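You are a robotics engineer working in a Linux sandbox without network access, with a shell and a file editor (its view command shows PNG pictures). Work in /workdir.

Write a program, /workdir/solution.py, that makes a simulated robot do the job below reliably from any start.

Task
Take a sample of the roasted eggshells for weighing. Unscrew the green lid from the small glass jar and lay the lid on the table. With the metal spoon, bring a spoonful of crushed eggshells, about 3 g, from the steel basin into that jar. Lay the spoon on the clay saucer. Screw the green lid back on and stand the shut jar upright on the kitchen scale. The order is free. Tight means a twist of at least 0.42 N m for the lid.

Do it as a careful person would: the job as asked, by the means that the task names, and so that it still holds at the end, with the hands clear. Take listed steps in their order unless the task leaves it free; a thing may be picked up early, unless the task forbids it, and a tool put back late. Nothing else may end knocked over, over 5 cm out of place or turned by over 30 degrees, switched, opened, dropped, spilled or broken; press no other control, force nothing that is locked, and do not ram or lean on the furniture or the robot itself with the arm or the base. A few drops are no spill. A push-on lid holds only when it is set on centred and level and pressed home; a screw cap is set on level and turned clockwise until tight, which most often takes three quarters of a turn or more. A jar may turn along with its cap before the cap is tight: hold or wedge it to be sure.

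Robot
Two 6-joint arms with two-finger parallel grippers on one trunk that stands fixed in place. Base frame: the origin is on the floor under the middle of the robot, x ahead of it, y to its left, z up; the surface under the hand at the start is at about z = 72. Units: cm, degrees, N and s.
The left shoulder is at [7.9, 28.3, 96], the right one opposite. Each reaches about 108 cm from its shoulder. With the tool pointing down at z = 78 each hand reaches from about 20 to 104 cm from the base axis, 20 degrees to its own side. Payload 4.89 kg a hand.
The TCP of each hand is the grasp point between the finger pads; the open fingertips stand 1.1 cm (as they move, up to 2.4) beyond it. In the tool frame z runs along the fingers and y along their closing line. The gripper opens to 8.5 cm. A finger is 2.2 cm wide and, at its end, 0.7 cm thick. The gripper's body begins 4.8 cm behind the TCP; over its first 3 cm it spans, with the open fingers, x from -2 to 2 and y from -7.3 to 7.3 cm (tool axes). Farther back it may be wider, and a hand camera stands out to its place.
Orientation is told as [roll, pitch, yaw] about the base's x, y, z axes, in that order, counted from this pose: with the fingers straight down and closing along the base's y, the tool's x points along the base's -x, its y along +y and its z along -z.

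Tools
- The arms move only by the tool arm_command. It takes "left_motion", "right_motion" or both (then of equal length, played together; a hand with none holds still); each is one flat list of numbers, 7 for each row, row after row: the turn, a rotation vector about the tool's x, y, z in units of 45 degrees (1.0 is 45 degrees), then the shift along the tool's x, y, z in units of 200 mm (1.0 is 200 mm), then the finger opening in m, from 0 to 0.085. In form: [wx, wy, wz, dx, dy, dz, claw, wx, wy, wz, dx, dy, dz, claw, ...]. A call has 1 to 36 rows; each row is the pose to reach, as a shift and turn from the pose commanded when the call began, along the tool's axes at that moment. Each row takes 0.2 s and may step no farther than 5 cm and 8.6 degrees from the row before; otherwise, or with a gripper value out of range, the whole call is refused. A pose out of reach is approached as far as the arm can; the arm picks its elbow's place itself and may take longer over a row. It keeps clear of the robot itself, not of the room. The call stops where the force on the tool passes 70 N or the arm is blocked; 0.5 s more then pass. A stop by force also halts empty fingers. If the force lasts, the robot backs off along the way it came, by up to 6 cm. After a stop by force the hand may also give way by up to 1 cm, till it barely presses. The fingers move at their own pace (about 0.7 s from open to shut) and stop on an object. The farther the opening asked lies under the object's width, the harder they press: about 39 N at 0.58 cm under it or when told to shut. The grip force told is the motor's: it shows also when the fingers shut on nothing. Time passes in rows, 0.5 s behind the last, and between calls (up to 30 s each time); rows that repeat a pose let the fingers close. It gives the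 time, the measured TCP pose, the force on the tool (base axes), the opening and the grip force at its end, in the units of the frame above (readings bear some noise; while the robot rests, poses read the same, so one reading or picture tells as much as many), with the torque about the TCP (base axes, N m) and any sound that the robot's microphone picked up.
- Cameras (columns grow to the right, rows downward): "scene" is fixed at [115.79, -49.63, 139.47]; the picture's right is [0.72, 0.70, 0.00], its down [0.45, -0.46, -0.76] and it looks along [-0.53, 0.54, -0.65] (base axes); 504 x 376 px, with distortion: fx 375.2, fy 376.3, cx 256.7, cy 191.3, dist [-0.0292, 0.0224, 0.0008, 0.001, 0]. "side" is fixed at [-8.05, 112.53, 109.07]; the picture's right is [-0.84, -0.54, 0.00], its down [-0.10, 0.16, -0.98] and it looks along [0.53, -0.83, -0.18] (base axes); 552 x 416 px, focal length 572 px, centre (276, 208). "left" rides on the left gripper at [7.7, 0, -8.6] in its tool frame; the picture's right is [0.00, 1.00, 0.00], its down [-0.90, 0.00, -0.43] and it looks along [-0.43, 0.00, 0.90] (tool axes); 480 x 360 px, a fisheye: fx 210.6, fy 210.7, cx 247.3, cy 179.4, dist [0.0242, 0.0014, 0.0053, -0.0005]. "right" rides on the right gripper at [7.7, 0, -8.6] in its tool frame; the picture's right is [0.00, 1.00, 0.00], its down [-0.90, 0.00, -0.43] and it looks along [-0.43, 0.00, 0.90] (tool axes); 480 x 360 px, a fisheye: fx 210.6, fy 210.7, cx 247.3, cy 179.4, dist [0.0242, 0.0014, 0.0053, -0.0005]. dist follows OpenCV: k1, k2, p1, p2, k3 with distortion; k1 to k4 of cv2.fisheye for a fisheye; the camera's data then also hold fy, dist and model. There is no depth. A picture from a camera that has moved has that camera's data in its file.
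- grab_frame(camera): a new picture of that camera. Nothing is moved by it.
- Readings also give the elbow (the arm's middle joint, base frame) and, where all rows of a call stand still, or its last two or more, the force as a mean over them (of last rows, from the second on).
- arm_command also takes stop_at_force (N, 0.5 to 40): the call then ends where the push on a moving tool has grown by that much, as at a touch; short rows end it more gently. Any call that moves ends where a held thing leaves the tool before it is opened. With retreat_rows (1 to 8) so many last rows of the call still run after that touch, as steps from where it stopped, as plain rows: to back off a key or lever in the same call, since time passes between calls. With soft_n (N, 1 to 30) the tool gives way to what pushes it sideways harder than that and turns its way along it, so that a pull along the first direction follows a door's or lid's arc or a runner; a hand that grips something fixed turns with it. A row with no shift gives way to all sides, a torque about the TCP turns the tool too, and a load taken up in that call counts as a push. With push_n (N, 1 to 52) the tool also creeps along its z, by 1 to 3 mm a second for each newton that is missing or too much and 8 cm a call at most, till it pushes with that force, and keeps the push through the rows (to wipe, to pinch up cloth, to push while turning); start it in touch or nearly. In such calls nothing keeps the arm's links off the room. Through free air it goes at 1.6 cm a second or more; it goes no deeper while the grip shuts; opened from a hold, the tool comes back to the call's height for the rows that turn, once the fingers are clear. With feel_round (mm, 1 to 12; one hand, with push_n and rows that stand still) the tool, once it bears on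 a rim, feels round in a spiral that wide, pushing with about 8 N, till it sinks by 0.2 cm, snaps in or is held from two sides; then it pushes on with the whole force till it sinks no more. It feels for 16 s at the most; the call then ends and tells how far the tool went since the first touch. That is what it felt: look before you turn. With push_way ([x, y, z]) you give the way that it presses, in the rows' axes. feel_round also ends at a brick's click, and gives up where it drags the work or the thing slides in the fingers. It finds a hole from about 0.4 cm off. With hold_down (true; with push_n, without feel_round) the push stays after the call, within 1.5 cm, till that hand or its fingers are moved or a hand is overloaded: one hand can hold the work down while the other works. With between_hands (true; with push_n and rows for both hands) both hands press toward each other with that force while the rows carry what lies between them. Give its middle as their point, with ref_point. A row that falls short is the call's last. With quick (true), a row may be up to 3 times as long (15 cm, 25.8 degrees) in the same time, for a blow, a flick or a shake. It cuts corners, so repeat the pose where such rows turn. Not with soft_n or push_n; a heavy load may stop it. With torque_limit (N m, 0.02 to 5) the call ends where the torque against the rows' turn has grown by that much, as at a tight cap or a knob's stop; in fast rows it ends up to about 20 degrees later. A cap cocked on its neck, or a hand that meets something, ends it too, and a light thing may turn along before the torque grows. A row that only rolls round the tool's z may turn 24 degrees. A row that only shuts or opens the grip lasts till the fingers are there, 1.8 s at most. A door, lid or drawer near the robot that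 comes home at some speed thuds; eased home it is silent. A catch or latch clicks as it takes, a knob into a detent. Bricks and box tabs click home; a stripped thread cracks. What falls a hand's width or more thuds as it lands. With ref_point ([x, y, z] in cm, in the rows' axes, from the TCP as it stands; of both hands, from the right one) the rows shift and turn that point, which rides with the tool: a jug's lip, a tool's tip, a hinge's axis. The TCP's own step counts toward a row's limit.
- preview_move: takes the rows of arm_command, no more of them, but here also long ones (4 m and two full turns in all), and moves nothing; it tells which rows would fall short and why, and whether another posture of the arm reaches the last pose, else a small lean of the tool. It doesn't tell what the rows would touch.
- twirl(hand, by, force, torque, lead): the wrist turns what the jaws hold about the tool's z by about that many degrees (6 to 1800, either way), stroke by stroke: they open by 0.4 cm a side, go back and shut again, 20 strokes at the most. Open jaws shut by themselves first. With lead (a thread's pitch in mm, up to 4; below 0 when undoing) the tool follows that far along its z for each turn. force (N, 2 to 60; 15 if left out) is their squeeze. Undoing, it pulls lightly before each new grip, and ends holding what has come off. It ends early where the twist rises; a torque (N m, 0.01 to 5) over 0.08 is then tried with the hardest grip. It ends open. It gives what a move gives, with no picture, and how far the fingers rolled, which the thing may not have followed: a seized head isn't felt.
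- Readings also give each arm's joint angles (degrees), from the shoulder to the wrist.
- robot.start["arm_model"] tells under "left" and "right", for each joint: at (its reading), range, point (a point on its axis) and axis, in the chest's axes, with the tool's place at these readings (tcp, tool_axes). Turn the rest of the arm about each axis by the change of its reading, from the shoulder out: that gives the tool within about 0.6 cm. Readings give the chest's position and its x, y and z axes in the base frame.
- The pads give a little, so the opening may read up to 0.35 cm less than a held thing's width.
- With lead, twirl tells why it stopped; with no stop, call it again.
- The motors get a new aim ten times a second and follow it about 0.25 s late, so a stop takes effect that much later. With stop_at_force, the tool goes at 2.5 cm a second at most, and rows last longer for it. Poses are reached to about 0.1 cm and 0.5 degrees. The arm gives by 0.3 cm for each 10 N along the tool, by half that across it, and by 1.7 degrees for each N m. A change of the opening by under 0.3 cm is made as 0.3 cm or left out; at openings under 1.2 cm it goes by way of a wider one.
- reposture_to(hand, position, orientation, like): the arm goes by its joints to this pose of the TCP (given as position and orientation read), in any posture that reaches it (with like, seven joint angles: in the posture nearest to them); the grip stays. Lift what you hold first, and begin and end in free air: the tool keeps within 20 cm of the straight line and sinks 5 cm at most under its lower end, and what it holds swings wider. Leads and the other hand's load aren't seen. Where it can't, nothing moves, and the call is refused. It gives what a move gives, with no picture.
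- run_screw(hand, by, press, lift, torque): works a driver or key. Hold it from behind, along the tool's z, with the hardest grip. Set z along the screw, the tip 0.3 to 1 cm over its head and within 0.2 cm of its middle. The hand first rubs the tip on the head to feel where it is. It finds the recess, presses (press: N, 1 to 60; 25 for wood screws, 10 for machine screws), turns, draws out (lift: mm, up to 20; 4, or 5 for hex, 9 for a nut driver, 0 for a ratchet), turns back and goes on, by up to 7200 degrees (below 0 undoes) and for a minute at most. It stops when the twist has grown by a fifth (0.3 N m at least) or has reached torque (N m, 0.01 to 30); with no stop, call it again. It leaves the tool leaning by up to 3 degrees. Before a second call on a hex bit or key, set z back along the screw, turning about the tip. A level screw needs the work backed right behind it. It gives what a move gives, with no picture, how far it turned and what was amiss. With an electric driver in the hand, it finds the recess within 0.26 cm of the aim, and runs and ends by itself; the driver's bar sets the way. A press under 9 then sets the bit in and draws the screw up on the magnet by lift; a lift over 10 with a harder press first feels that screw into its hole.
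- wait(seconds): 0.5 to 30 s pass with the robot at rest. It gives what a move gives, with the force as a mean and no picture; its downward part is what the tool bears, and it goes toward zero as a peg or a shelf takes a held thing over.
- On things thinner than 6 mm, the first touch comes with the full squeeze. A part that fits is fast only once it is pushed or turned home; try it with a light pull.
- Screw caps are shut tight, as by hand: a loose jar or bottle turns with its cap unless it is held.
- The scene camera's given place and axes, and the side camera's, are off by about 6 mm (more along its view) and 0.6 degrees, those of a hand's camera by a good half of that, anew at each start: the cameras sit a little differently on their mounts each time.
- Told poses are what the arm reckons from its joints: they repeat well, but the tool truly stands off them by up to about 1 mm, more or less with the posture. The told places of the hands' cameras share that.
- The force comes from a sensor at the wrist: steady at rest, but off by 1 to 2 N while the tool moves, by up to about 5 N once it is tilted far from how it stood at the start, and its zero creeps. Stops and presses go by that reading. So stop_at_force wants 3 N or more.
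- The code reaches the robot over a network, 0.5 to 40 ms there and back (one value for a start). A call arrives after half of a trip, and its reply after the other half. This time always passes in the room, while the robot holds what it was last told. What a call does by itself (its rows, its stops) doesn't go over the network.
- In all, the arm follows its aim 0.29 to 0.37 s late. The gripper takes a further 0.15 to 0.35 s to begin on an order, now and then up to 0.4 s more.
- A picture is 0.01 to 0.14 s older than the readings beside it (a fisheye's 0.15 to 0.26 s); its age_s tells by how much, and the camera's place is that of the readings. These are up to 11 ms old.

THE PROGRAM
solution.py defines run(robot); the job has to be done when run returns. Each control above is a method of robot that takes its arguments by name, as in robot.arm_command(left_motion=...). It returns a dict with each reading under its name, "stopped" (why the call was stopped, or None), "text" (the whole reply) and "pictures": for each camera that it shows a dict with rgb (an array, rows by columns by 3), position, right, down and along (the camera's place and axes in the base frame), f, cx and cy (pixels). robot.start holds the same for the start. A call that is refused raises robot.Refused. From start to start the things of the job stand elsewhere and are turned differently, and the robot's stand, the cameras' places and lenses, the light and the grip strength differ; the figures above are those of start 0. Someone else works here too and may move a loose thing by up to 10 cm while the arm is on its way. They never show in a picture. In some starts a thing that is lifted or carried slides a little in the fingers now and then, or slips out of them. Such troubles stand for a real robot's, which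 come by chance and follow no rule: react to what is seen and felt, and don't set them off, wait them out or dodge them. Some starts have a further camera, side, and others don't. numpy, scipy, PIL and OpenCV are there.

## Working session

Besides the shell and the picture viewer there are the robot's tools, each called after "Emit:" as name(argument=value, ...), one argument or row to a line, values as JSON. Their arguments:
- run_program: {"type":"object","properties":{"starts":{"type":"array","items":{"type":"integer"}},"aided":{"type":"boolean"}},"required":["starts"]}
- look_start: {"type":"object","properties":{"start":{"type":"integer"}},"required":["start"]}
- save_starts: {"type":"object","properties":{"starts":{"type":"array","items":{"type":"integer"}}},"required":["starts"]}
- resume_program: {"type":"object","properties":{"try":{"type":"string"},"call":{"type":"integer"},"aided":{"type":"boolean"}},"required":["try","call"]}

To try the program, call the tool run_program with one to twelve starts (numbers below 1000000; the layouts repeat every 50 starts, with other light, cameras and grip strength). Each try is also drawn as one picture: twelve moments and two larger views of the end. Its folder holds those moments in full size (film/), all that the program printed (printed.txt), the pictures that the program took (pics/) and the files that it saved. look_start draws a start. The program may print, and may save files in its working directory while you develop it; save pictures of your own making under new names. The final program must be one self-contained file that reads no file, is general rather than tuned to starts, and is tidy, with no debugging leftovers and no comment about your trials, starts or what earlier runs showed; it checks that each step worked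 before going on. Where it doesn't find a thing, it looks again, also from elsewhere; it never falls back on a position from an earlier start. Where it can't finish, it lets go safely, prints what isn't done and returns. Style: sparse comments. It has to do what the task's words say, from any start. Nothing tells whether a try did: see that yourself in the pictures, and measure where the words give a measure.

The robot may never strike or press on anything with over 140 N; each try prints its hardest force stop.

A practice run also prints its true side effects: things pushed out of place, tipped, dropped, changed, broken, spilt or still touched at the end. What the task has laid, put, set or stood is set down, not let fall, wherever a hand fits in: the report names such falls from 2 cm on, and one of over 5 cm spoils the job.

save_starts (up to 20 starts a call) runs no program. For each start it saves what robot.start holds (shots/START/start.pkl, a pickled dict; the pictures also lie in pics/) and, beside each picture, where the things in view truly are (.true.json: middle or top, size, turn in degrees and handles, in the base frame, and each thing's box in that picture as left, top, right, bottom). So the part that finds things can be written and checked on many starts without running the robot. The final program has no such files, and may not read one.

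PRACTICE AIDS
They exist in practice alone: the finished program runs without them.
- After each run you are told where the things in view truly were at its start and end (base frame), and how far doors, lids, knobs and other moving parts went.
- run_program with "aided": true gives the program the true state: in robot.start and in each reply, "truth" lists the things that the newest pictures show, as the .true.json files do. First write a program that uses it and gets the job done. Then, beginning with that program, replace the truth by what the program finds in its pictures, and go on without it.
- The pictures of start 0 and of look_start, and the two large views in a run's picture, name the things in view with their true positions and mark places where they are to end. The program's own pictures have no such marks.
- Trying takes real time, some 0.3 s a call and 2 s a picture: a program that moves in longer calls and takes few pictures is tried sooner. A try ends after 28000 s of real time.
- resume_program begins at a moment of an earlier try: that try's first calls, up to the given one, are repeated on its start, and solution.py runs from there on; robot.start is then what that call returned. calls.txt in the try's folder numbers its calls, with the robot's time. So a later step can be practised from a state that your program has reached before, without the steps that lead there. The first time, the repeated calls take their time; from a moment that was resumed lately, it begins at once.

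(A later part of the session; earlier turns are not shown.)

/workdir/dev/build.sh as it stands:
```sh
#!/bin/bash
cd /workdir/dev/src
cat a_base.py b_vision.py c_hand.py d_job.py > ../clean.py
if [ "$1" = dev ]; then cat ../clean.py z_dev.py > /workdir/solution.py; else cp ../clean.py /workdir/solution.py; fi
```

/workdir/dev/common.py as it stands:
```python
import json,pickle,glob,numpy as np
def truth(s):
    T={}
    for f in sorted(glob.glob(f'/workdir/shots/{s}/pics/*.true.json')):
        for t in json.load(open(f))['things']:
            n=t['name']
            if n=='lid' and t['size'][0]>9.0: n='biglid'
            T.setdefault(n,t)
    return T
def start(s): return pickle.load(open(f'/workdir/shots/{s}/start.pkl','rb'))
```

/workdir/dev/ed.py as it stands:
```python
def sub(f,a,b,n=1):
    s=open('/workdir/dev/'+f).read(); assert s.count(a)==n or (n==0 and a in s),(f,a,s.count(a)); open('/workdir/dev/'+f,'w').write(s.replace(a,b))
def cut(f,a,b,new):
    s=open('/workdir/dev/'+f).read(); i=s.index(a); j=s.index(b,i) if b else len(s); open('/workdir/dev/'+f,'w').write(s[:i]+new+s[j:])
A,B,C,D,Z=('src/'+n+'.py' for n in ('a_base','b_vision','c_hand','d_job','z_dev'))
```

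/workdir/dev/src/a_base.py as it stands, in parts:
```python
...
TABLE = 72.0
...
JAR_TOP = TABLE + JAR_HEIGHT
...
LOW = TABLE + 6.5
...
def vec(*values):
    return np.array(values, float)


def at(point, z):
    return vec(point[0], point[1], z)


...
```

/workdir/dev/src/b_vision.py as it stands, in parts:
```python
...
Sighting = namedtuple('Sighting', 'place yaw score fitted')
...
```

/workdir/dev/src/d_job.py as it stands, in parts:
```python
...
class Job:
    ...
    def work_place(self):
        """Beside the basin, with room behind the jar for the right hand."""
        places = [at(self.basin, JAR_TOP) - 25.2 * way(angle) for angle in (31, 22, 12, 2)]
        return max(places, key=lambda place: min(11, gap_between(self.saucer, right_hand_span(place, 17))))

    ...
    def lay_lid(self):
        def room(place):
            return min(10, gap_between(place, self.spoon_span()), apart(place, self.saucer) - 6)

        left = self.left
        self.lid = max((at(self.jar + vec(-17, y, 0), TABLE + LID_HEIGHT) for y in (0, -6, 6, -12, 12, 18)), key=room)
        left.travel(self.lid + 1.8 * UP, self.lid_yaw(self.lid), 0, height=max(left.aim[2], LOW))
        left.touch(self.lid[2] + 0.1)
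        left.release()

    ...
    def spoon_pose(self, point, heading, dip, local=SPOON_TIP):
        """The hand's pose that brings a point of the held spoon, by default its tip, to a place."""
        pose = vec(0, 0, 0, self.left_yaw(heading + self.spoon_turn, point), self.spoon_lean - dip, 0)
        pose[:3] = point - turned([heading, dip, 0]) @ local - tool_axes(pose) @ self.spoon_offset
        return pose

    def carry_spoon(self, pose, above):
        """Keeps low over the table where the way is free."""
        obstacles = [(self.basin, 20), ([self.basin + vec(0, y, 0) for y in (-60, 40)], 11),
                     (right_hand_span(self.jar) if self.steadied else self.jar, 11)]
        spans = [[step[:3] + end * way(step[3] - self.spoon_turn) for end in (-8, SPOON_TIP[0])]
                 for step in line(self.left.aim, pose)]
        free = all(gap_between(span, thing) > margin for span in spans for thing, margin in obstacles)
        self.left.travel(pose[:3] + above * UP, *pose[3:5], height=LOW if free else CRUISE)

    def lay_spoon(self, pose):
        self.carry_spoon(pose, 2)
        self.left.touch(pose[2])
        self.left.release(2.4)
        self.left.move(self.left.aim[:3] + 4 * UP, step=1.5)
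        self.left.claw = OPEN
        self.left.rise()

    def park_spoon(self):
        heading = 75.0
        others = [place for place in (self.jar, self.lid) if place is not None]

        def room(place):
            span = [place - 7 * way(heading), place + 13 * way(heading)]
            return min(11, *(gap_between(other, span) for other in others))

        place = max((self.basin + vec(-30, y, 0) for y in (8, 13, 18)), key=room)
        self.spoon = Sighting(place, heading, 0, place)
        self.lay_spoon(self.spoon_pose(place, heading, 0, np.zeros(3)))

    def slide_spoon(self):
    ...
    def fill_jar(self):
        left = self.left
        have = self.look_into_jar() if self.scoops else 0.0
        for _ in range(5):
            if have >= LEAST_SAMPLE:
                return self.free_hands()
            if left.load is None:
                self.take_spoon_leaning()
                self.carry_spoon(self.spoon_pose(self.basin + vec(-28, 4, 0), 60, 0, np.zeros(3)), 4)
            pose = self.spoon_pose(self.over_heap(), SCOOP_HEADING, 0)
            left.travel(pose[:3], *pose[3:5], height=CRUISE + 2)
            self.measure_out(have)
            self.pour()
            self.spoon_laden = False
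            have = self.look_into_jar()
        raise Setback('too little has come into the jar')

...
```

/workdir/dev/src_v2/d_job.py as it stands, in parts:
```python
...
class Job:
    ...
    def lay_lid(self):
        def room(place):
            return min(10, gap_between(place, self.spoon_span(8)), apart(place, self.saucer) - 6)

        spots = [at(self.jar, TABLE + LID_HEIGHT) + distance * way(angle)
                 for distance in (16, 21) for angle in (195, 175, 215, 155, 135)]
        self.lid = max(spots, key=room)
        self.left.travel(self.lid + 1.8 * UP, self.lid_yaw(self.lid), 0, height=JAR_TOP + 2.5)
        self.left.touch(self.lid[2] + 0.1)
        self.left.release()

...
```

```bash
cd /workdir/dev; cat > e.py <<'EOF'
from ed import *
sub(D,'height=max(left.aim[2], LOW))','height=JAR_TOP + 2.5)')
sub(D,"self.spoon_pose(self.basin + vec(-28, 4, 0), 60, 0, np.zeros(3))","self.lying_pose(self.jar + vec(-7, 18, 0), 60)")
sub(D,'''        place = max((self.basin + vec(-30, y, 0) for y in (8, 13, 18)), key=room)
        self.spoon = Sighting(place, heading, 0, place)
        self.lay_spoon(self.spoon_pose(place, heading, 0, np.zeros(3)))
''','''        place = max((at(self.work_place(), TABLE) + vec(-9, y, 0) for y in (23, 28, 33)), key=room)
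        self.spoon = Sighting(place, heading, 0, place)
        self.lay_spoon(self.lying_pose(place, heading))
''')
sub(D,'''    def carry_spoon(''','''    def lying_pose(self, place, heading):
        return self.spoon_pose(at(place, TABLE), heading, 0, np.zeros(3))

    def carry_spoon(''')
EOF
python e.py; ./build.sh dev; python mock.py 'range(0,40,3)' 0; grep -E 'carry_spoon' log.txt | cut -c1-120
```

```text
0 t 330 calls 301 pics 44 ['Done.']
3 t 318 calls 291 pics 42 ['Done.']
6 t 290 calls 272 pics 40 ['Done.']
9 t 639 calls 506 pics 84 ['Done.']
12 t 383 calls 335 pics 52 ['Done.']
15 t 325 calls 305 pics 45 ['Done.']
18 t 357 calls 323 pics 49 ['Done.']
21 t 315 calls 293 pics 42 ['Done.']
24 t 436 calls 368 pics 60 ['Done.']
27 t 378 calls 331 pics 50 ['Done.']
30 t 333 calls 299 pics 44 ['Done.']
33 t 348 calls 309 pics 46 ['Done.']
36 t 322 calls 290 pics 44 ['Done.']
39 t 306 calls 281 pics 40 ['Done.']
54 lay_spoon>carry_spoon t 48.1 l [49.4, 40.06, 76.64] [0.0, 0.0, -105.1] F [0, 0, 0] Tz 0 w 0.95 0 !! ['']
140 fill_jar>carry_spoon t 144.2 l [51.36, 35.08, 78.64] [0.0, 30.0, -120.1] F [0, 0, 0] Tz 0 w 0.95 0 !! ['']
168 lay_spoon>carry_spoon t 184.8 l [49.4, 40.06, 76.64] [0.0, 30.0, -105.1] F [0, 0, 0] Tz 0 w 0.95 0 !! ['']
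278 put_spoon_away>carry_spoon t 310.8 l [42.75, -20.38, 80.43] [-0.0, 23.0, 167.7] F [0, 0, 0] Tz 0 w 0.95 0 !! ['']
288 lay_spoon>carry_spoon t 314.7 l [42.75, -20.38, 78.43] [-0.0, 23.0, 167.7] F [0, 0, 0] Tz 0 w 0.95 0 !! ['']
128 fill_jar>carry_spoon t 125.9 l [51.4, 35.02, 78.64] [0.0, 30.0, -120.0] F [0, 0, 0] Tz 0 w 0.95 0 !! ['']
158 lay_spoon>carry_spoon t 172.9 l [49.4, 40.02, 76.64] [0.0, 30.0, -105.0] F [0, 0, 0] Tz 0 w 0.95 0 !! ['']
268 put_spoon_away>carry_spoon t 299.0 l [34.85, -21.2, 80.43] [-0.0, 23.0, 161.8] F [0, 0, 0] Tz 0 w 0.95 0 !! ['']
278 lay_spoon>carry_spoon t 302.9 l [34.85, -21.2, 78.43] [-0.0, 23.0, 161.8] F [0, 0, 0] Tz 0 w 0.95 0 !! ['']
119 fill_jar>carry_spoon t 114.2 l [51.5, 35.06, 78.64] [-0.0, 30.0, -119.8] F [0, 0, 0] Tz 0 w 0.95 0 !! ['']
139 lay_spoon>carry_spoon t 145.6 l [49.4, 40.02, 76.64] [0.0, 30.0, -104.8] F [0, 0, 0] Tz 0 w 0.95 0 !! ['']
249 put_spoon_away>carry_spoon t 270.9 l [35.44, -8.88, 80.43] [-0.0, 23.0, 167.7] F [0, 0, 0] Tz 0 w 0.95 0 !! ['']
259 lay_spoon>carry_spoon t 274.8 l [35.44, -8.88, 78.43] [-0.0, 23.0, 167.7] F [0, 0, 0] Tz 0 w 0.95 0 !! ['']
54 lay_spoon>carry_spoon t 48.1 l [54.4, 40.02, 76.64] [0.0, 0.0, -105.0] F [0, 0, 0] Tz 0 w 0.95 0 !! ['']
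149 fill_jar>carry_spoon t 153.3 l [56.4, 30.02, 78.64] [0.0, 30.0, -120.0] F [0, 0, 0] Tz 0 w 0.95 0 !! ['']
373 lay_spoon>carry_spoon t 494.7 l [54.4, 35.02, 76.64] [0.0, 30.0, -105.0] F [0, 0, 0] Tz 0 w 0.95 0 !! ['']
483 put_spoon_away>carry_spoon t 620.7 l [47.42, -23.39, 80.43] [-0.0, 23.0, 169.4] F [0, 0, 0] Tz 0 w 0.95 0 !! ['']
493 lay_spoon>carry_spoon t 624.6 l [47.42, -23.39, 78.43] [-0.0, 23.0, 169.4] F [0, 0, 0] Tz 0 w 0.95 0 !! ['']
128 fill_jar>carry_spoon t 126.5 l [56.4, 35.02, 78.64] [0.0, 30.0, -120.0] F [0, 0, 0] Tz 0 w 0.95 0 !! ['']
202 lay_spoon>carry_spoon t 235.7 l [54.4, 40.02, 76.64] [0.0, 30.0, -105.0] F [0, 0, 0] Tz 0 w 0.95 0 !! ['']
312 put_spoon_away>carry_spoon t 363.2 l [39.3, -38.14, 80.43] [-0.0, 23.0, 159.4] F [0, 0, 0] Tz 0 w 0.95 0 !! ['']
322 lay_spoon>carry_spoon t 367.1 l [39.3, -38.14, 78.43] [-0.0, 23.0, 159.4] F [0, 0, 0] Tz 0 w 0.95 0 !! ['']
66 lay_spoon>carry_spoon t 53.7 l [49.39, 39.99, 76.64] [0.0, 0.0, -104.9] F [0, 0, 0] Tz 0 w 0.95 0 !! ['']
152 fill_jar>carry_spoon t 149.6 l [51.44, 29.98, 78.64] [0.0, 30.0, -119.9] F [0, 0, 0] Tz 0 w 0.95 0 !! ['']
172 lay_spoon>carry_spoon t 181.0 l [49.4, 34.99, 76.64] [0.0, 30.0, -104.9] F [0, 0, 0] Tz 0 w 0.95 0 !! ['']
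282 put_spoon_away>carry_spoon t 306.6 l [34.64, -20.41, 80.43] [-0.0, 23.0, 161.9] F [0, 0, 0] Tz 0 w 0.95 0 !! ['']
292 lay_spoon>carry_spoon t 310.5 l [34.64, -20.41, 78.43] [-0.0, 23.0, 161.9] F [0, 0, 0] Tz 0 w 0.95 0 !! ['']
140 fill_jar>carry_spoon t 129.7 l [51.5, 29.9, 78.63] [0.2, 30.0, -119.8] F [0, 0, 0] Tz 0 w 0.95 0 !! ['']
190 lay_spoon>carry_spoon t 208.7 l [49.42, 44.94, 76.6] [0.1, 29.9, -104.8] F [0, 0, 0] Tz 0 w 0.95 0 !! ['']
300 put_spoon_away>carry_spoon t 337.6 l [37.24, -39.74, 80.47] [0.0, 23.0, 157.7] F [0, 0, 0] Tz 0 w 0.95 0 !! ['']
310 lay_spoon>carry_spoon t 341.5 l [37.24, -39.74, 78.47] [0.0, 23.0, 157.7] F [0, 0, 0] Tz 0 w 0.95 0 !! ['']
54 lay_spoon>carry_spoon t 43.9 l [49.42, 40.08, 76.67] [-0.0, 0.1, -105.1] F [0, 0, 0] Tz 0 w 0.95 0 !! ['']
140 fill_jar>carry_spoon t 140.4 l [51.38, 35.11, 78.63] [-0.1, 30.1, -120.1] F [0, 0, 0] Tz 0 w 0.95 0 !! ['']
160 lay_spoon>carry_spoon t 171.8 l [49.41, 40.08, 76.64] [-0.0, 30.1, -105.1] F [0, 0, 0] Tz 0 w 0.95 0 !! ['']
270 put_spoon_away>carry_spoon t 296.6 l [38.87, -1.08, 80.46] [0.0, 23.0, 175.2] F [0, 0, 0] Tz 0 w 0.95 0 !! ['']
280 lay_spoon>carry_spoon t 300.5 l [38.87, -1.08, 78.46] [0.0, 23.0, 175.2] F [0, 0, 0] Tz 0 w 0.95 0 !! ['']
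127 fill_jar>carry_spoon t 124.6 l [46.4, 40.02, 78.64] [0.0, 30.0, -120.0] F [0, 0, 0] Tz 0 w 0.95 0 !! ['']
235 lay_spoon>carry_spoon t 290.6 l [44.4, 45.02, 76.64] [0.0, 30.0, -105.0] F [0, 0, 0] Tz 0 w 0.95 0 !! ['']
345 put_spoon_away>carry_spoon t 416.5 l [38.81, -8.96, 80.43] [-0.0, 23.0, 170.3] F [0, 0, 0] Tz 0 w 0.95 0 !! ['']
355 lay_spoon>carry_spoon t 420.4 l [38.81, -8.96, 78.43] [-0.0, 23.0, 170.3] F [0, 0, 0] Tz 0 w 0.95 0 !! ['']
54 lay_spoon>carry_spoon t 45.3 l [44.4, 40.07, 76.69] [-0.0, 0.1, -105.0] F [0, 0, 0] Tz 0 w 0.95 0 !! ['']
140 fill_jar>carry_spoon t 142.8 l [46.4, 35.1, 78.63] [-0.1, 30.1, -120.0] F [0, 0, 0] Tz 0 w 0.95 0 !! ['']
198 lay_spoon>carry_spoon t 232.2 l [44.4, 40.07, 76.64] [-0.0, 30.1, -105.0] F [0, 0, 0] Tz 0 w 0.95 0 !! ['']
308 put_spoon_away>carry_spoon t 358.8 l [38.97, -32.34, 80.49] [0.0, 23.0, 160.8] F [0, 0, 0] Tz 0 w 0.95 0 !! ['']
318 lay_spoon>carry_spoon t 362.7 l [38.97, -32.34, 78.49] [0.0, 23.0, 160.8] F [0, 0, 0] Tz 0 w 0.95 0 !! ['']
128 fill_jar>carry_spoon t 129.5 l [51.4, 30.02, 78.64] [-0.0, 30.0, -120.0] F [0, 0, 0] Tz 0 w 0.95 0 !! ['']
166 lay_spoon>carry_spoon t 187.5 l [49.4, 35.02, 76.64] [0.0, 30.0, -105.0] F [0, 0, 0] Tz 0 w 0.95 0 !! ['']
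276 put_spoon_away>carry_spoon t 313.6 l [33.99, -25.37, 80.43] [-0.0, 23.0, 159.7] F [0, 0, 0] Tz 0 w 0.95 0 !! ['']
286 lay_spoon>carry_spoon t 317.5 l [33.99, -25.37, 78.43] [-0.0, 23.0, 159.7] F [0, 0, 0] Tz 0 w 0.95 0 !! ['']
128 fill_jar>carry_spoon t 127.7 l [51.4, 35.02, 78.64] [0.0, 30.0, -120.0] F [0, 0, 0] Tz 0 w 0.95 0 !! ['']
176 lay_spoon>carry_spoon t 201.7 l [49.4, 40.02, 76.64] [0.0, 30.0, -105.0] F [0, 0, 0] Tz 0 w 0.95 0 !! ['']
286 put_spoon_away>carry_spoon t 328.6 l [36.81, -33.43, 80.43] [-0.0, 23.0, 159.1] F [0, 0, 0] Tz 0 w 0.95 0 !! ['']
296 lay_spoon>carry_spoon t 332.5 l [36.81, -33.43, 78.43] [-0.0, 23.0, 159.1] F [0, 0, 0] Tz 0 w 0.95 0 !! ['']
119 fill_jar>carry_spoon t 118.2 l [51.39, 30.0, 78.64] [-0.0, 30.0, -119.9] F [0, 0, 0] Tz 0 w 0.95 0 !! ['']
157 lay_spoon>carry_spoon t 176.2 l [49.37, 35.0, 76.64] [0.0, 30.0, -104.9] F [0, 0, 0] Tz 0 w 0.95 0 !! ['']
267 put_spoon_away>carry_spoon t 302.5 l [34.62, -30.1, 80.43] [-0.0, 23.0, 158.7] F [0, 0, 0] Tz 0 w 0.95 0 !! ['']
277 lay_spoon>carry_spoon t 306.4 l [34.62, -30.1, 78.43] [-0.0, 23.0, 158.7] F [0, 0, 0] Tz 0 w 0.95 0 !! ['']
128 fill_jar>carry_spoon t 127.5 l [51.4, 40.02, 78.64] [0.0, 30.0, -120.0] F [0, 0, 0] Tz 0 w 0.95 0 !! ['']
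148 lay_spoon>carry_spoon t 158.9 l [49.4, 45.02, 76.64] [0.0, 30.0, -105.0] F [0, 0, 0] Tz 0 w 0.95 0 !! ['']
258 put_spoon_away>carry_spoon t 286.4 l [38.38, -33.1, 80.43] [-0.0, 23.0, 160.2] F [0, 0, 0] Tz 0 w 0.95 0 !! ['']
268 lay_spoon>carry_spoon t 290.3 l [38.38, -33.1, 78.43] [-0.0, 23.0, 160.2] F [0, 0, 0] Tz 0 w 0.95 0 !! ['']
```

```bash
cd /workdir/dev; sed -i 's/obstacles = \[(self.basin, 20)/obstacles = [(self.basin, 22)/' src/d_job.py; ./build.sh dev
```

```text
(no output)
```

Emit:
run_program(
  starts=[58,68,1,7,16,19,22,26,27,36,71,37],
  aided=true,
)

```text
start 58: the program ran to its end; ended at 514 s after 382 calls; force stops 0; side effects: none; picture: runs/016_start58/film.png
truly, at the start (base frame, cm): sample jar middle [31.1, 6.3, 77.4], turned -130.0 degrees; spoon middle [41.3, 23.5, 72.9], turned 83.0 degrees; steel basin middle [75.0, 35.0, 77.3], turned -90.0 degrees; plant saucer middle [36.1, -33.1, 73.4], turned -133.0 degrees; kitchen scale pan top [68.3, -21.5, 73.8], turned -88.0 degrees; kitchen scale tare button middle [58.1, -27.3, 73.9], slid to -0.0 (shut 0.0, open 0.2); blue canister cap middle [75.8, 12.6, 90.7], turned -87.0 degrees; kitchen scale middle [66.5, -21.5, 72.9], turned -88.0 degrees; hand scoop middle [66.5, -38.5, 74.1], turned -4.0 degrees; funnel middle [87.1, 38.6, 84.3], turned -115.0 degrees; lid middle [91.5, -25.0, 88.4], turned -105.0 degrees; plastic canister middle [76.2, 5.0, 81.9], turned -87.0 degrees; white bottle cap middle [78.1, 64.3, 109.9], turned -46.0 degrees; big vinegar bottle middle [78.1, 64.3, 91.3], turned -46.0 degrees; measuring jug middle [65.0, -55.0, 79.2], turned -110.0 degrees; small batch jar middle [91.5, -25.0, 80.4], turned -105.0 degrees
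truly, at the end (base frame, cm): sample jar middle [68.4, -21.5, 79.2], turned -132.0 degrees; spoon middle [37.0, -29.9, 74.6], turned -97.0 degrees; steel basin middle [75.0, 35.0, 77.3], turned -90.0 degrees; plant saucer middle [36.1, -33.1, 73.4], turned -133.0 degrees; kitchen scale pan top [68.3, -21.5, 73.8], turned -88.0 degrees; lid middle [68.4, -21.5, 84.2], turned 16.0 degrees; kitchen scale tare button middle [58.1, -27.3, 73.9], slid to -0.0 (shut 0.0, open 0.2); kitchen scale middle [66.5, -21.5, 72.9], turned -88.0 degrees; hand scoop middle [66.5, -38.5, 74.1], turned -4.0 degrees; blue canister cap middle [75.8, 12.6, 90.7], turned -87.0 degrees; plastic canister middle [76.2, 5.0, 81.9], turned -87.0 degrees; lid middle [91.5, -25.0, 88.4], turned -105.0 degrees; small batch jar middle [91.5, -25.0, 80.4], turned -105.0 degrees; measuring jug middle [65.0, -55.0, 79.2], turned -110.0 degrees; wooden spoon middle [90.0, -37.0, 72.8], turned 0.0 degrees; funnel middle [86.7, 38.5, 83.9], turned -107.0 degrees
truly, parts that move: kitchen scale tare button slides from 0 (shut) to 2 (open) mm: -0 at the start, -0 to -0 on the way, -0 at the end
Trying to steady the jar: the left arm stopped: stopped in row 6 (left hand): the held thing left the tool; the commanded pose is now the measured one.
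Trying to spoon the sample into the jar: the left arm stopped: stopped in row 3 (left hand): the held thing left the tool; the commanded pose is now the measured one.
Trying to stand the jar on the scale: the right arm stopped: stopped in row 8 (right hand): the held thing left the tool; the commanded pose is now the measured one.
Done.

start 68: the program ran to its end; ended at 413 s after 302 calls; force stops 0; side effects: none; picture: runs/016_start68/film.png
truly, at the start (base frame, cm): sample jar middle [55.3, 19.7, 77.4], turned 87.0 degrees; spoon middle [35.1, 6.8, 72.9], turned 55.0 degrees; steel basin middle [80.0, 25.0, 77.3], turned -90.0 degrees; plant saucer middle [40.8, -41.2, 73.4], turned 62.0 degrees; kitchen scale pan top [73.3, -31.5, 73.8], turned -88.0 degrees; lid middle [55.3, 19.7, 82.4], turned 87.0 degrees; plastic canister middle [81.2, -5.0, 81.9], turned -87.0 degrees; kitchen scale middle [71.5, -31.5, 72.9], turned -88.0 degrees; kitchen scale tare button middle [63.1, -37.3, 73.9], slid to -0.0 (shut 0.0, open 0.2); blue canister cap middle [80.8, 2.6, 90.7], turned -87.0 degrees; lid middle [96.5, -35.0, 88.4], turned -105.0 degrees; hand scoop middle [71.5, -48.5, 74.1], turned -4.0 degrees; small batch jar middle [96.5, -35.0, 80.4], turned -105.0 degrees; funnel middle [92.1, 28.6, 84.3], turned -115.0 degrees
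truly, at the end (base frame, cm): sample jar middle [73.3, -31.4, 79.2], turned 90.0 degrees; spoon middle [38.4, -39.1, 74.6], turned -38.0 degrees; steel basin middle [80.0, 25.0, 77.3], turned -90.0 degrees; plant saucer middle [40.8, -41.2, 73.4], turned 62.0 degrees; kitchen scale pan top [73.3, -31.5, 73.8], turned -88.0 degrees; lid middle [73.3, -31.4, 84.2], turned -128.0 degrees; kitchen scale tare button middle [63.1, -37.3, 73.9], slid to -0.0 (shut 0.0, open 0.2); kitchen scale middle [71.5, -31.5, 72.9], turned -88.0 degrees; hand scoop middle [71.5, -48.5, 74.1], turned -4.0 degrees; plastic canister middle [81.2, -5.0, 81.9], turned -87.0 degrees; lid middle [96.5, -35.0, 88.4], turned -105.0 degrees; small batch jar middle [96.5, -35.0, 80.4], turned -105.0 degrees; measuring jug middle [70.0, -65.0, 79.2], turned -110.0 degrees; blue canister cap middle [80.8, 2.6, 90.7], turned -87.0 degrees; wooden spoon middle [95.0, -47.0, 72.8], turned 0.0 degrees
truly, parts that move: kitchen scale tare button slides from 0 (shut) to 2 (open) mm: -0 at the start, -0 to -0 on the way, -0 at the end
Done.

start 1: the program ran to its end; ended at 454 s after 324 calls; force stops 0; side effects: none; picture: runs/016_start1/film.png
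truly, at the start (base frame, cm): sample jar middle [53.8, -6.6, 77.4], turned -48.0 degrees; spoon middle [33.3, 8.2, 72.9], turned -3.0 degrees; steel basin middle [75.0, 25.0, 77.3], turned -90.0 degrees; plant saucer middle [34.1, -15.8, 73.4], turned 95.0 degrees; kitchen scale pan top [68.3, -31.5, 73.8], turned -88.0 degrees; funnel middle [87.1, 28.6, 84.3], turned -115.0 degrees; blue canister cap middle [75.8, 2.6, 90.7], turned -87.0 degrees; kitchen scale tare button middle [58.1, -37.3, 73.9], slid to -0.0 (shut 0.0, open 0.2); kitchen scale middle [66.5, -31.5, 72.9], turned -88.0 degrees; lid middle [53.8, -6.6, 82.4], turned -48.0 degrees; hand scoop middle [66.5, -48.5, 74.1], turned -4.0 degrees; plastic canister middle [76.2, -5.0, 81.9], turned -87.0 degrees; big vinegar bottle middle [78.1, 54.3, 91.3], turned -46.0 degrees; lid middle [91.5, -35.0, 88.4], turned -105.0 degrees; white bottle cap middle [78.1, 54.3, 109.9], turned -46.0 degrees; small batch jar middle [91.5, -35.0, 80.4], turned -105.0 degrees
truly, at the end (base frame, cm): sample jar middle [68.3, -31.0, 79.2], turned -48.0 degrees; spoon middle [31.3, -14.8, 74.6], turned -19.0 degrees; steel basin middle [75.0, 25.0, 77.3], turned -90.0 degrees; plant saucer middle [34.1, -15.8, 73.4], turned 95.0 degrees; kitchen scale pan top [68.3, -31.5, 73.8], turned -88.0 degrees; lid middle [68.3, -31.0, 84.2], turned 94.0 degrees; kitchen scale tare button middle [58.1, -37.3, 73.9], slid to -0.0 (shut 0.0, open 0.2); kitchen scale middle [66.5, -31.5, 72.9], turned -88.0 degrees; hand scoop middle [66.5, -48.5, 74.1], turned -4.0 degrees; plastic canister middle [76.2, -5.0, 81.9], turned -87.0 degrees; blue canister cap middle [75.8, 2.6, 90.7], turned -87.0 degrees; lid middle [91.5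, -35.0, 88.4], turned -105.0 degrees; small batch jar middle [91.5, -35.0, 80.4], turned -105.0 degrees; measuring jug middle [65.0, -65.0, 79.2], turned -110.0 degrees; funnel middle [86.8, 28.5, 83.9], turned -108.0 degrees; wooden spoon middle [90.0, -47.0, 72.8], turned 0.0 degrees
truly, parts that move: kitchen scale tare button slides from 0 (shut) to 2 (open) mm: -0 at the start, -0 to -0 on the way, -0 at the end
Done.

start 7: the program ran to its end; ended at 642 s after 439 calls; force stops 0; side effects: none; picture: runs/016_start7/film.png
truly, at the start (base frame, cm): sample jar middle [54.2, 19.9, 77.4], turned -46.0 degrees; spoon middle [34.6, 12.0, 72.9], turned -81.0 degrees; steel basin middle [80.0, 30.0, 77.3], turned -90.0 degrees; plant saucer middle [47.5, -32.4, 73.4], turned -132.0 degrees; kitchen scale pan top [73.3, -26.5, 73.8], turned -88.0 degrees; kitchen scale tare button middle [63.1, -32.3, 73.9], slid to -0.0 (shut 0.0, open 0.2); kitchen scale middle [71.5, -26.5, 72.9], turned -88.0 degrees; lid middle [54.2, 19.9, 82.4], turned -46.0 degrees; funnel middle [92.1, 33.6, 84.3], turned -115.0 degrees; blue canister cap middle [80.8, 7.6, 90.7], turned -87.0 degrees; hand scoop middle [71.5, -43.5, 74.1], turned -4.0 degrees; lid middle [96.5, -30.0, 88.4], turned -105.0 degrees; white bottle cap middle [83.1, 59.3, 109.9], turned -46.0 degrees; big vinegar bottle middle [83.1, 59.3, 91.3], turned -46.0 degrees; small batch jar middle [96.5, -30.0, 80.4], turned -105.0 degrees; measuring jug middle [70.0, -60.0, 79.2], turned -110.0 degrees
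truly, at the end (base frame, cm): sample jar middle [73.0, -26.0, 79.2], turned -45.0 degrees; spoon middle [43.2, -31.3, 74.6], turned -16.0 degrees; steel basin middle [80.0, 30.0, 77.3], turned -90.0 degrees; plant saucer middle [47.5, -32.4, 73.4], turned -132.0 degrees; kitchen scale pan top [73.3, -26.5, 73.8], turned -88.0 degrees; lid middle [73.0, -26.0, 84.2], turned 101.0 degrees; kitchen scale tare button middle [63.1, -32.3, 73.9], slid to -0.0 (shut 0.0, open 0.2); kitchen scale middle [71.5, -26.5, 72.9], turned -88.0 degrees; hand scoop middle [71.5, -43.5, 74.1], turned -4.0 degrees; plastic canister middle [81.2, 0.0, 81.9], turned -87.0 degrees; lid middle [96.5, -30.0, 88.4], turned -105.0 degrees; blue canister cap middle [80.8, 7.6, 90.7], turned -87.0 degrees; small batch jar middle [96.5, -30.0, 80.4], turned -105.0 degrees; measuring jug middle [70.0, -60.0, 79.2], turned -110.0 degrees; wooden spoon middle [95.0, -42.0, 72.8], turned 0.0 degrees
truly, parts that move: kitchen scale tare button slides from 0 (shut) to 2 (open) mm: -0 at the start, -0 to -0 on the way, -0 at the end
Trying to spoon the sample into the jar: the spoon has turned in the fingers.
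Done.

start 16: the program ran to its end; ended at 685 s after 484 calls; force stops 0; side effects: none; picture: runs/016_start16/film.png
truly, at the start (base frame, cm): sample jar middle [52.0, 17.2, 77.4], turned -116.0 degrees; spoon middle [40.7, 51.2, 72.9], turned 84.0 degrees; steel basin middle [85.0, 35.0, 77.3], turned -90.0 degrees; plant saucer middle [53.4, -10.7, 73.4], turned 173.0 degrees; kitchen scale pan top [78.3, -21.5, 73.8], turned -88.0 degrees; lid middle [52.0, 17.2, 82.4], turned -116.0 degrees; plastic canister middle [86.2, 5.0, 81.9], turned -87.0 degrees; blue canister cap middle [85.8, 12.6, 90.7], turned -87.0 degrees; kitchen scale middle [76.5, -21.5, 72.9], turned -88.0 degrees; kitchen scale tare button middle [68.1, -27.3, 73.9], slid to -0.0 (shut 0.0, open 0.2); white bottle cap middle [88.1, 64.3, 109.9], turned -46.0 degrees; hand scoop middle [76.5, -38.5, 74.1], turned -4.0 degrees
truly, at the end (base frame, cm): sample jar middle [78.3, -21.3, 79.2], turned -115.0 degrees; spoon middle [49.8, -10.5, 74.6], turned -3.0 degrees; steel basin middle [85.0, 35.0, 77.3], turned -90.0 degrees; plant saucer middle [53.4, -10.7, 73.4], turned 173.0 degrees; kitchen scale pan top [78.3, -21.5, 73.8], turned -88.0 degrees; lid middle [78.3, -21.3, 84.2], turned 27.0 degrees; kitchen scale tare button middle [68.1, -27.3, 73.9], slid to -0.0 (shut 0.0, open 0.2); kitchen scale middle [76.5, -21.5, 72.9], turned -88.0 degrees; hand scoop middle [76.5, -38.5, 74.1], turned -4.0 degrees; plastic canister middle [86.2, 5.0, 81.9], turned -87.0 degrees; lid middle [101.5, -25.0, 88.4], turned -105.0 degrees; small batch jar middle [101.5, -25.0, 80.4], turned -105.0 degrees; measuring jug middle [75.0, -55.0, 79.2], turned -110.0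 degrees; blue canister cap middle [85.8, 12.6, 90.7], turned -87.0 degrees; wooden spoon middle [100.0, -37.0, 72.8], turned 0.0 degrees
truly, parts that move: kitchen scale tare button slides from 0 (shut) to 2 (open) mm: -0 at the start, -0 to -0 on the way, -0 at the end
Trying to make room beside the basin: the left arm stopped: it fell short.
Trying to make room beside the basin: the left arm stopped: it fell short.
Done.

start 19: the program ran to its end; ended at 413 s after 294 calls; force stops 0; side effects: none; picture: runs/016_start19/film.png
truly, at the start (base frame, cm): sample jar middle [36.3, 4.5, 77.4], turned 78.0 degrees; spoon middle [42.2, 33.3, 72.9], turned -164.0 degrees; steel basin middle [80.0, 30.0, 77.3], turned -90.0 degrees; plant saucer middle [44.3, -27.7, 73.4], turned 78.0 degrees; kitchen scale pan top [73.3, -26.5, 73.8], turned -88.0 degrees; lid middle [36.3, 4.5, 82.4], turned 78.0 degrees; blue canister cap middle [80.8, 7.6, 90.7], turned -87.0 degrees; kitchen scale tare button middle [63.1, -32.3, 73.9], slid to -0.0 (shut 0.0, open 0.2); kitchen scale middle [71.5, -26.5, 72.9], turned -88.0 degrees; plastic canister middle [81.2, 0.0, 81.9], turned -87.0 degrees; funnel middle [92.1, 33.6, 84.3], turned -115.0 degrees; hand scoop middle [71.5, -43.5, 74.1], turned -4.0 degrees
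truly, at the end (base frame, cm): sample jar middle [73.2, -26.8, 79.2], turned 76.0 degrees; spoon middle [41.2, -27.2, 74.6], turned -15.0 degrees; steel basin middle [80.0, 30.0, 77.3], turned -90.0 degrees; plant saucer middle [44.3, -27.7, 73.4], turned 78.0 degrees; kitchen scale pan top [73.3, -26.5, 73.8], turned -88.0 degrees; lid middle [73.2, -26.8, 84.2], turned -143.0 degrees; kitchen scale tare button middle [63.1, -32.3, 73.9], slid to -0.0 (shut 0.0, open 0.2); kitchen scale middle [71.5, -26.5, 72.9], turned -88.0 degrees; hand scoop middle [71.5, -43.5, 74.1], turned -4.0 degrees; plastic canister middle [81.2, 0.0, 81.9], turned -87.0 degrees; lid middle [96.5, -30.0, 88.4], turned -105.0 degrees; blue canister cap middle [80.8, 7.6, 90.7], turned -87.0 degrees; small batch jar middle [96.5, -30.0, 80.4], turned -105.0 degrees; measuring jug middle [70.0, -60.0, 79.2], turned -110.0 degrees; wooden spoon middle [95.0, -42.0, 72.8], turned 0.0 degrees
truly, parts that move: kitchen scale tare button slides from 0 (shut) to 2 (open) mm: -0 at the start, -0 to -0 on the way, -0 at the end
Done.

start 22: the program ran to its end; ended at 409 s after 287 calls; force stops 0; side effects: none; picture: runs/016_start22/film.png
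truly, at the start (base frame, cm): sample jar middle [52.5, -11.3, 77.4], turned 84.0 degrees; spoon middle [47.5, 46.2, 72.9], turned -58.0 degrees; steel basin middle [80.0, 25.0, 77.3], turned -90.0 degrees; plant saucer middle [47.5, -37.6, 73.4], turned 121.0 degrees; kitchen scale pan top [73.3, -31.5, 73.8], turned -88.0 degrees; kitchen scale middle [71.5, -31.5, 72.9], turned -88.0 degrees; blue canister cap middle [80.8, 2.6, 90.7], turned -87.0 degrees; kitchen scale tare button middle [63.1, -37.3, 73.9], slid to -0.0 (shut 0.0, open 0.2); lid middle [96.5, -35.0, 88.4], turned -105.0 degrees; plastic canister middle [81.2, -5.0, 81.9], turned -87.0 degrees; lid middle [52.5, -11.3, 82.4], turned 84.0 degrees; hand scoop middle [71.5, -48.5, 74.1], turned -4.0 degrees; small batch jar middle [96.5, -35.0, 80.4], turned -105.0 degrees; funnel middle [92.1, 28.6, 84.3], turned -115.0 degrees; wooden spoon middle [95.0, -47.0, 72.8], turned 0.0 degrees; measuring jug middle [70.0, -65.0, 79.2], turned -110.0 degrees
truly, at the end (base frame, cm): sample jar middle [73.6, -31.8, 79.2], turned 79.0 degrees; spoon middle [44.3, -36.8, 74.6], turned -18.0 degrees; steel basin middle [80.0, 25.0, 77.3], turned -90.0 degrees; plant saucer middle [47.5, -37.6, 73.4], turned 121.0 degrees; kitchen scale pan top [73.3, -31.5, 73.8], turned -88.0 degrees; lid middle [73.6, -31.8, 84.2], turned -141.0 degrees; kitchen scale tare button middle [63.1, -37.3, 73.9], slid to -0.0 (shut 0.0, open 0.2); kitchen scale middle [71.5, -31.5, 72.9], turned -88.0 degrees; hand scoop middle [71.5, -48.5, 74.1], turned -4.0 degrees; plastic canister middle [81.2, -5.0, 81.9], turned -87.0 degrees; lid middle [96.5, -35.0, 88.4], turned -105.0 degrees; small batch jar middle [96.5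, -35.0, 80.4], turned -105.0 degrees; measuring jug middle [70.0, -65.0, 79.2], turned -110.0 degrees; blue canister cap middle [80.8, 2.6, 90.7], turned -87.0 degrees; wooden spoon middle [95.0, -47.0, 72.8], turned 0.0 degrees
truly, parts that move: kitchen scale tare button slides from 0 (shut) to 2 (open) mm: -0 at the start, -0 to -0 on the way, -0 at the end
Done.

start 26: the program ran to its end; ended at 449 s after 322 calls; force stops 0; side effects: none; picture: runs/016_start26/film.png
truly, at the start (base frame, cm): sample jar middle [59.4, 11.1, 77.4], turned 38.0 degrees; spoon middle [50.2, 44.3, 72.9], turned 13.0 degrees; steel basin middle [85.0, 30.0, 77.3], turned -90.0 degrees; plant saucer middle [52.8, -11.8, 73.4], turned 19.0 degrees; kitchen scale pan top [78.3, -26.5, 73.8], turned -88.0 degrees; lid middle [59.4, 11.1, 82.4], turned 38.0 degrees; blue canister cap middle [85.8, 7.6, 90.7], turned -87.0 degrees; plastic canister middle [86.2, 0.0, 81.9], turned -87.0 degrees; kitchen scale tare button middle [68.1, -32.3, 73.9], slid to -0.0 (shut 0.0, open 0.2); kitchen scale middle [76.5, -26.5, 72.9], turned -88.0 degrees; white bottle cap middle [88.1, 59.3, 109.9], turned -46.0 degrees; big vinegar bottle middle [88.1, 59.3, 91.3], turned -46.0 degrees; funnel middle [97.1, 33.6, 84.3], turned -115.0 degrees; hand scoop middle [76.5, -43.5, 74.1], turned -4.0 degrees
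truly, at the end (base frame, cm): sample jar middle [78.3, -26.9, 79.2], turned 39.0 degrees; spoon middle [49.2, -11.5, 74.6], turned -4.0 degrees; steel basin middle [85.0, 30.0, 77.3], turned -90.0 degrees; plant saucer middle [52.8, -11.8, 73.4], turned 19.0 degrees; kitchen scale pan top [78.3, -26.5, 73.8], turned -88.0 degrees; lid middle [78.3, -26.9, 84.2], turned 179.0 degrees; kitchen scale tare button middle [68.1, -32.3, 73.9], slid to -0.0 (shut 0.0, open 0.2); kitchen scale middle [76.5, -26.5, 72.9], turned -88.0 degrees; hand scoop middle [76.5, -43.5, 74.1], turned -4.0 degrees; lid middle [101.5, -30.0, 88.4], turned -105.0 degrees; plastic canister middle [86.2, 0.0, 81.9], turned -87.0 degrees; small batch jar middle [101.5, -30.0, 80.4], turned -105.0 degrees; measuring jug middle [75.0, -60.0, 79.2], turned -110.0 degrees; blue canister cap middle [85.8, 7.6, 90.7], turned -87.0 degrees; wooden spoon middle [100.0, -42.0, 72.8], turned 0.0 degrees
truly, parts that move: kitchen scale tare button slides from 0 (shut) to 2 (open) mm: -0 at the start, -0 to -0 on the way, -0 at the end
Done.

start 27: the program ran to its end; ended at 456 s after 314 calls; force stops 0; side effects: none; picture: runs/016_start27/film.png
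truly, at the start (base frame, cm): sample jar middle [41.4, -5.6, 77.4], turned -27.0 degrees; spoon middle [35.9, 17.3, 72.9], turned 88.0 degrees; steel basin middle [75.0, 30.0, 77.3], turned -90.0 degrees; plant saucer middle [42.6, -33.6, 73.4], turned 50.0 degrees; kitchen scale pan top [68.3, -26.4, 73.8], turned -88.0 degrees; blue canister cap middle [75.8, 7.6, 90.7], turned -87.0 degrees; funnel middle [87.1, 33.7, 84.3], turned -115.0 degrees; kitchen scale tare button middle [58.1, -32.3, 73.9], slid to -0.0 (shut 0.0, open 0.2); plastic canister middle [76.2, 0.0, 81.9], turned -87.0 degrees; lid middle [41.4, -5.6, 82.4], turned -27.0 degrees; kitchen scale middle [66.5, -26.5, 72.9], turned -88.0 degrees; hand scoop middle [66.5, -43.5, 74.1], turned -4.0 degrees; big vinegar bottle middle [78.1, 59.3, 91.3], turned -46.0 degrees; measuring jug middle [65.0, -60.0, 79.2], turned -110.0 degrees; lid middle [91.5, -30.0, 88.4], turned -105.0 degrees
truly, at the end (base frame, cm): sample jar middle [68.5, -26.5, 79.2], turned -26.0 degrees; spoon middle [39.4, -32.2, 74.6], turned -18.0 degrees; steel basin middle [75.0, 30.0, 77.3], turned -90.0 degrees; plant saucer middle [42.6, -33.6, 73.4], turned 50.0 degrees; kitchen scale pan top [68.3, -26.4, 73.8], turned -88.0 degrees; lid middle [68.5, -26.5, 84.2], turned 116.0 degrees; kitchen scale tare button middle [58.1, -32.3, 73.9], slid to -0.0 (shut 0.0, open 0.2); kitchen scale middle [66.5, -26.5, 72.9], turned -88.0 degrees; hand scoop middle [66.5, -43.5, 74.1], turned -4.0 degrees; blue canister cap middle [75.8, 7.6, 90.7], turned -87.0 degrees; plastic canister middle [76.2, 0.0, 81.9], turned -87.0 degrees; lid middle [91.5, -30.0, 88.4], turned -105.0 degrees; small batch jar middle [91.5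, -30.0, 80.4], turned -105.0 degrees; measuring jug middle [65.0, -60.0, 79.2], turned -110.0 degrees; wooden spoon middle [90.0, -42.0, 72.8], turned 0.0 degrees; funnel middle [86.8, 33.6, 83.9], turned -108.0 degrees
truly, parts that move: kitchen scale tare button slides from 0 (shut) to 2 (open) mm: -0 at the start, -0 to -0 on the way, -0 at the end
Done.

start 36: the program ran to its end; ended at 503 s after 367 calls; force stops 0; side effects: none; picture: runs/016_start36/film.png
truly, at the start (base frame, cm): sample jar middle [55.0, 0.8, 77.4], turned 90.0 degrees; spoon middle [33.3, 14.6, 72.9], turned -105.0 degrees; steel basin middle [80.0, 25.0, 77.3], turned -90.0 degrees; plant saucer middle [38.2, -31.5, 73.4], turned 146.0 degrees; kitchen scale pan top [73.3, -31.5, 73.8], turned -88.0 degrees; blue canister cap middle [80.8, 2.6, 90.7], turned -87.0 degrees; lid middle [55.0, 0.8, 82.4], turned 90.0 degrees; kitchen scale tare button middle [63.1, -37.3, 73.9], slid to -0.0 (shut 0.0, open 0.2); kitchen scale middle [71.5, -31.5, 72.9], turned -88.0 degrees; funnel middle [92.1, 28.6, 84.3], turned -115.0 degrees; plastic canister middle [81.2, -5.0, 81.9], turned -87.0 degrees; hand scoop middle [71.5, -48.5, 74.1], turned -4.0 degrees; white bottle cap middle [83.1, 54.3, 109.9], turned -46.0 degrees; big vinegar bottle middle [83.1, 54.3, 91.3], turned -46.0 degrees; lid middle [96.5, -35.0, 88.4], turned -105.0 degrees
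truly, at the end (base frame, cm): sample jar middle [73.2, -31.6, 79.2], turned 96.0 degrees; spoon middle [35.7, -29.8, 74.6], turned -36.0 degrees; steel basin middle [80.0, 25.0, 77.3], turned -90.0 degrees; plant saucer middle [38.2, -31.5, 73.4], turned 146.0 degrees; kitchen scale pan top [73.3, -31.5, 73.8], turned -88.0 degrees; lid middle [73.2, -31.6, 84.2], turned -132.0 degrees; kitchen scale tare button middle [63.1, -37.3, 73.9], slid to -0.0 (shut 0.0, open 0.2); kitchen scale middle [71.5, -31.5, 72.9], turned -88.0 degrees; hand scoop middle [71.5, -48.5, 74.1], turned -4.0 degrees; plastic canister middle [81.2, -5.0, 81.9], turned -87.0 degrees; lid middle [96.5, -35.0, 88.4], turned -105.0 degrees; small batch jar middle [96.5, -35.0, 80.4], turned -105.0 degrees; measuring jug middle [70.0, -65.0, 79.2], turned -110.0 degrees; blue canister cap middle [80.8, 2.6, 90.7], turned -87.0 degrees; wooden spoon middle [95.0, -47.0, 72.8], turned 0.0 degrees; funnel middle [91.7, 28.5, 83.8], turned -105.0 degrees
truly, parts that move: kitchen scale tare button slides from 0 (shut) to 2 (open) mm: -0 at the start, -0 to -0 on the way, -0 at the end
Trying to steady the jar: the left arm stopped: stopped in row 10 (left hand): the held thing left the tool; the commanded pose is now the measured one.
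Trying to steady the jar: the left arm stopped: stopped in row 5 (left hand): the held thing left the tool; the commanded pose is now the measured one.
Trying to stand the jar on the scale: the right arm stopped: stopped in row 5 (right hand): the held thing left the tool; the commanded pose is now the measured one.
Done.

start 71: the program ran to its end; ended at 439 s after 322 calls; force stops 0; side effects: none; picture: runs/016_start71/film.png
truly, at the start (base frame, cm): sample jar middle [65.5, 4.5, 77.4], turned -81.0 degrees; spoon middle [37.2, 25.5, 72.9], turned 137.0 degrees; steel basin middle [80.0, 30.0, 77.3], turned -90.0 degrees; plant saucer middle [42.7, -1.4, 73.4], turned -175.0 degrees; kitchen scale pan top [73.3, -26.5, 73.8], turned -88.0 degrees; kitchen scale middle [71.5, -26.5, 72.9], turned -88.0 degrees; kitchen scale tare button middle [63.1, -32.3, 73.9], slid to -0.0 (shut 0.0, open 0.2); lid middle [96.5, -30.0, 88.4], turned -105.0 degrees; hand scoop middle [71.5, -43.5, 74.1], turned -4.0 degrees; small batch jar middle [96.5, -30.0, 80.4], turned -105.0 degrees; lid middle [65.5, 4.5, 82.4], turned -81.0 degrees; plastic canister middle [81.2, 0.0, 81.9], turned -87.0 degrees; blue canister cap middle [80.8, 7.6, 90.7], turned -87.0 degrees; measuring jug middle [70.0, -60.0, 79.2], turned -110.0 degrees; wooden spoon middle [95.0, -42.0, 72.8], turned 0.0 degrees; funnel middle [92.1, 33.6, 84.3], turned -115.0 degrees
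truly, at the end (base frame, cm): sample jar middle [73.1, -26.7, 79.2], turned -76.0 degrees; spoon middle [39.2, -0.8, 74.6], turned -5.0 degrees; steel basin middle [80.0, 30.0, 77.3], turned -90.0 degrees; plant saucer middle [42.7, -1.4, 73.4], turned -175.0 degrees; kitchen scale pan top [73.3, -26.5, 73.8], turned -88.0 degrees; lid middle [73.1, -26.7, 84.2], turned 60.0 degrees; kitchen scale tare button middle [63.1, -32.3, 73.9], slid to -0.0 (shut 0.0, open 0.2); kitchen scale middle [71.5, -26.5, 72.9], turned -88.0 degrees; hand scoop middle [71.5, -43.5, 74.1], turned -4.0 degrees; plastic canister middle [81.2, 0.0, 81.9], turned -87.0 degrees; lid middle [96.5, -30.0, 88.4], turned -105.0 degrees; blue canister cap middle [80.8, 7.6, 90.7], turned -87.0 degrees; small batch jar middle [96.5, -30.0, 80.4], turned -105.0 degrees; measuring jug middle [70.0, -60.0, 79.2], turned -110.0 degrees; wooden spoon middle [95.0, -42.0, 72.8], turned 0.0 degrees
truly, parts that move: kitchen scale tare button slides from 0 (shut) to 2 (open) mm: -0 at the start, -0 to -0 on the way, -0 at the end
Done.

start 37: the program ran to its end; ended at 400 s after 287 calls; force stops 0; side effects: none; picture: runs/016_start37/film.png
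truly, at the start (base frame, cm): sample jar middle [54.6, 0.8, 77.4], turned -147.0 degrees; spoon middle [54.3, 48.3, 72.9], turned -78.0 degrees; steel basin middle [80.0, 30.0, 77.3], turned -90.0 degrees; plant saucer middle [45.1, -28.9, 73.4], turned 115.0 degrees; kitchen scale pan top [73.3, -26.5, 73.8], turned -88.0 degrees; kitchen scale middle [71.5, -26.5, 72.9], turned -88.0 degrees; kitchen scale tare button middle [63.1, -32.3, 73.9], slid to -0.0 (shut 0.0, open 0.2); lid middle [54.6, 0.8, 82.4], turned -147.0 degrees; plastic canister middle [81.2, 0.0, 81.9], turned -87.0 degrees; hand scoop middle [71.5, -43.5, 74.1], turned -4.0 degrees; lid middle [96.5, -30.0, 88.4], turned -105.0 degrees; blue canister cap middle [80.8, 7.6, 90.7], turned -87.0 degrees; small batch jar middle [96.5, -30.0, 80.4], turned -105.0 degrees; funnel middle [92.1, 33.6, 84.3], turned -115.0 degrees; white bottle cap middle [83.1, 59.3, 109.9], turned -46.0 degrees; measuring jug middle [70.0, -60.0, 79.2], turned -110.0 degrees
truly, at the end (base frame, cm): sample jar middle [73.2, -26.5, 79.2], turned -145.0 degrees; spoon middle [42.0, -28.4, 74.6], turned -16.0 degrees; steel basin middle [80.0, 30.0, 77.3], turned -90.0 degrees; plant saucer middle [45.1, -28.9, 73.4], turned 115.0 degrees; kitchen scale pan top [73.3, -26.5, 73.8], turned -88.0 degrees; lid middle [73.2, -26.5, 84.2], turned -5.0 degrees; kitchen scale tare button middle [63.1, -32.3, 73.9], slid to -0.0 (shut 0.0, open 0.2); kitchen scale middle [71.5, -26.5, 72.9], turned -88.0 degrees; hand scoop middle [71.5, -43.5, 74.1], turned -4.0 degrees; plastic canister middle [81.2, 0.0, 81.9], turned -87.0 degrees; lid middle [96.5, -30.0, 88.4], turned -105.0 degrees; blue canister cap middle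 [80.8, 7.6, 90.7], turned -87.0 degrees; small batch jar middle [96.5, -30.0, 80.4], turned -105.0 degrees; measuring jug middle [70.0, -60.0, 79.2], turned -110.0 degrees; wooden spoon middle [95.0, -42.0, 72.8], turned 0.0 degrees
truly, parts that move: kitchen scale tare button slides from 0 (shut) to 2 (open) mm: -0 at the start, -0 to -0 on the way, -0 at the end
Done.
```

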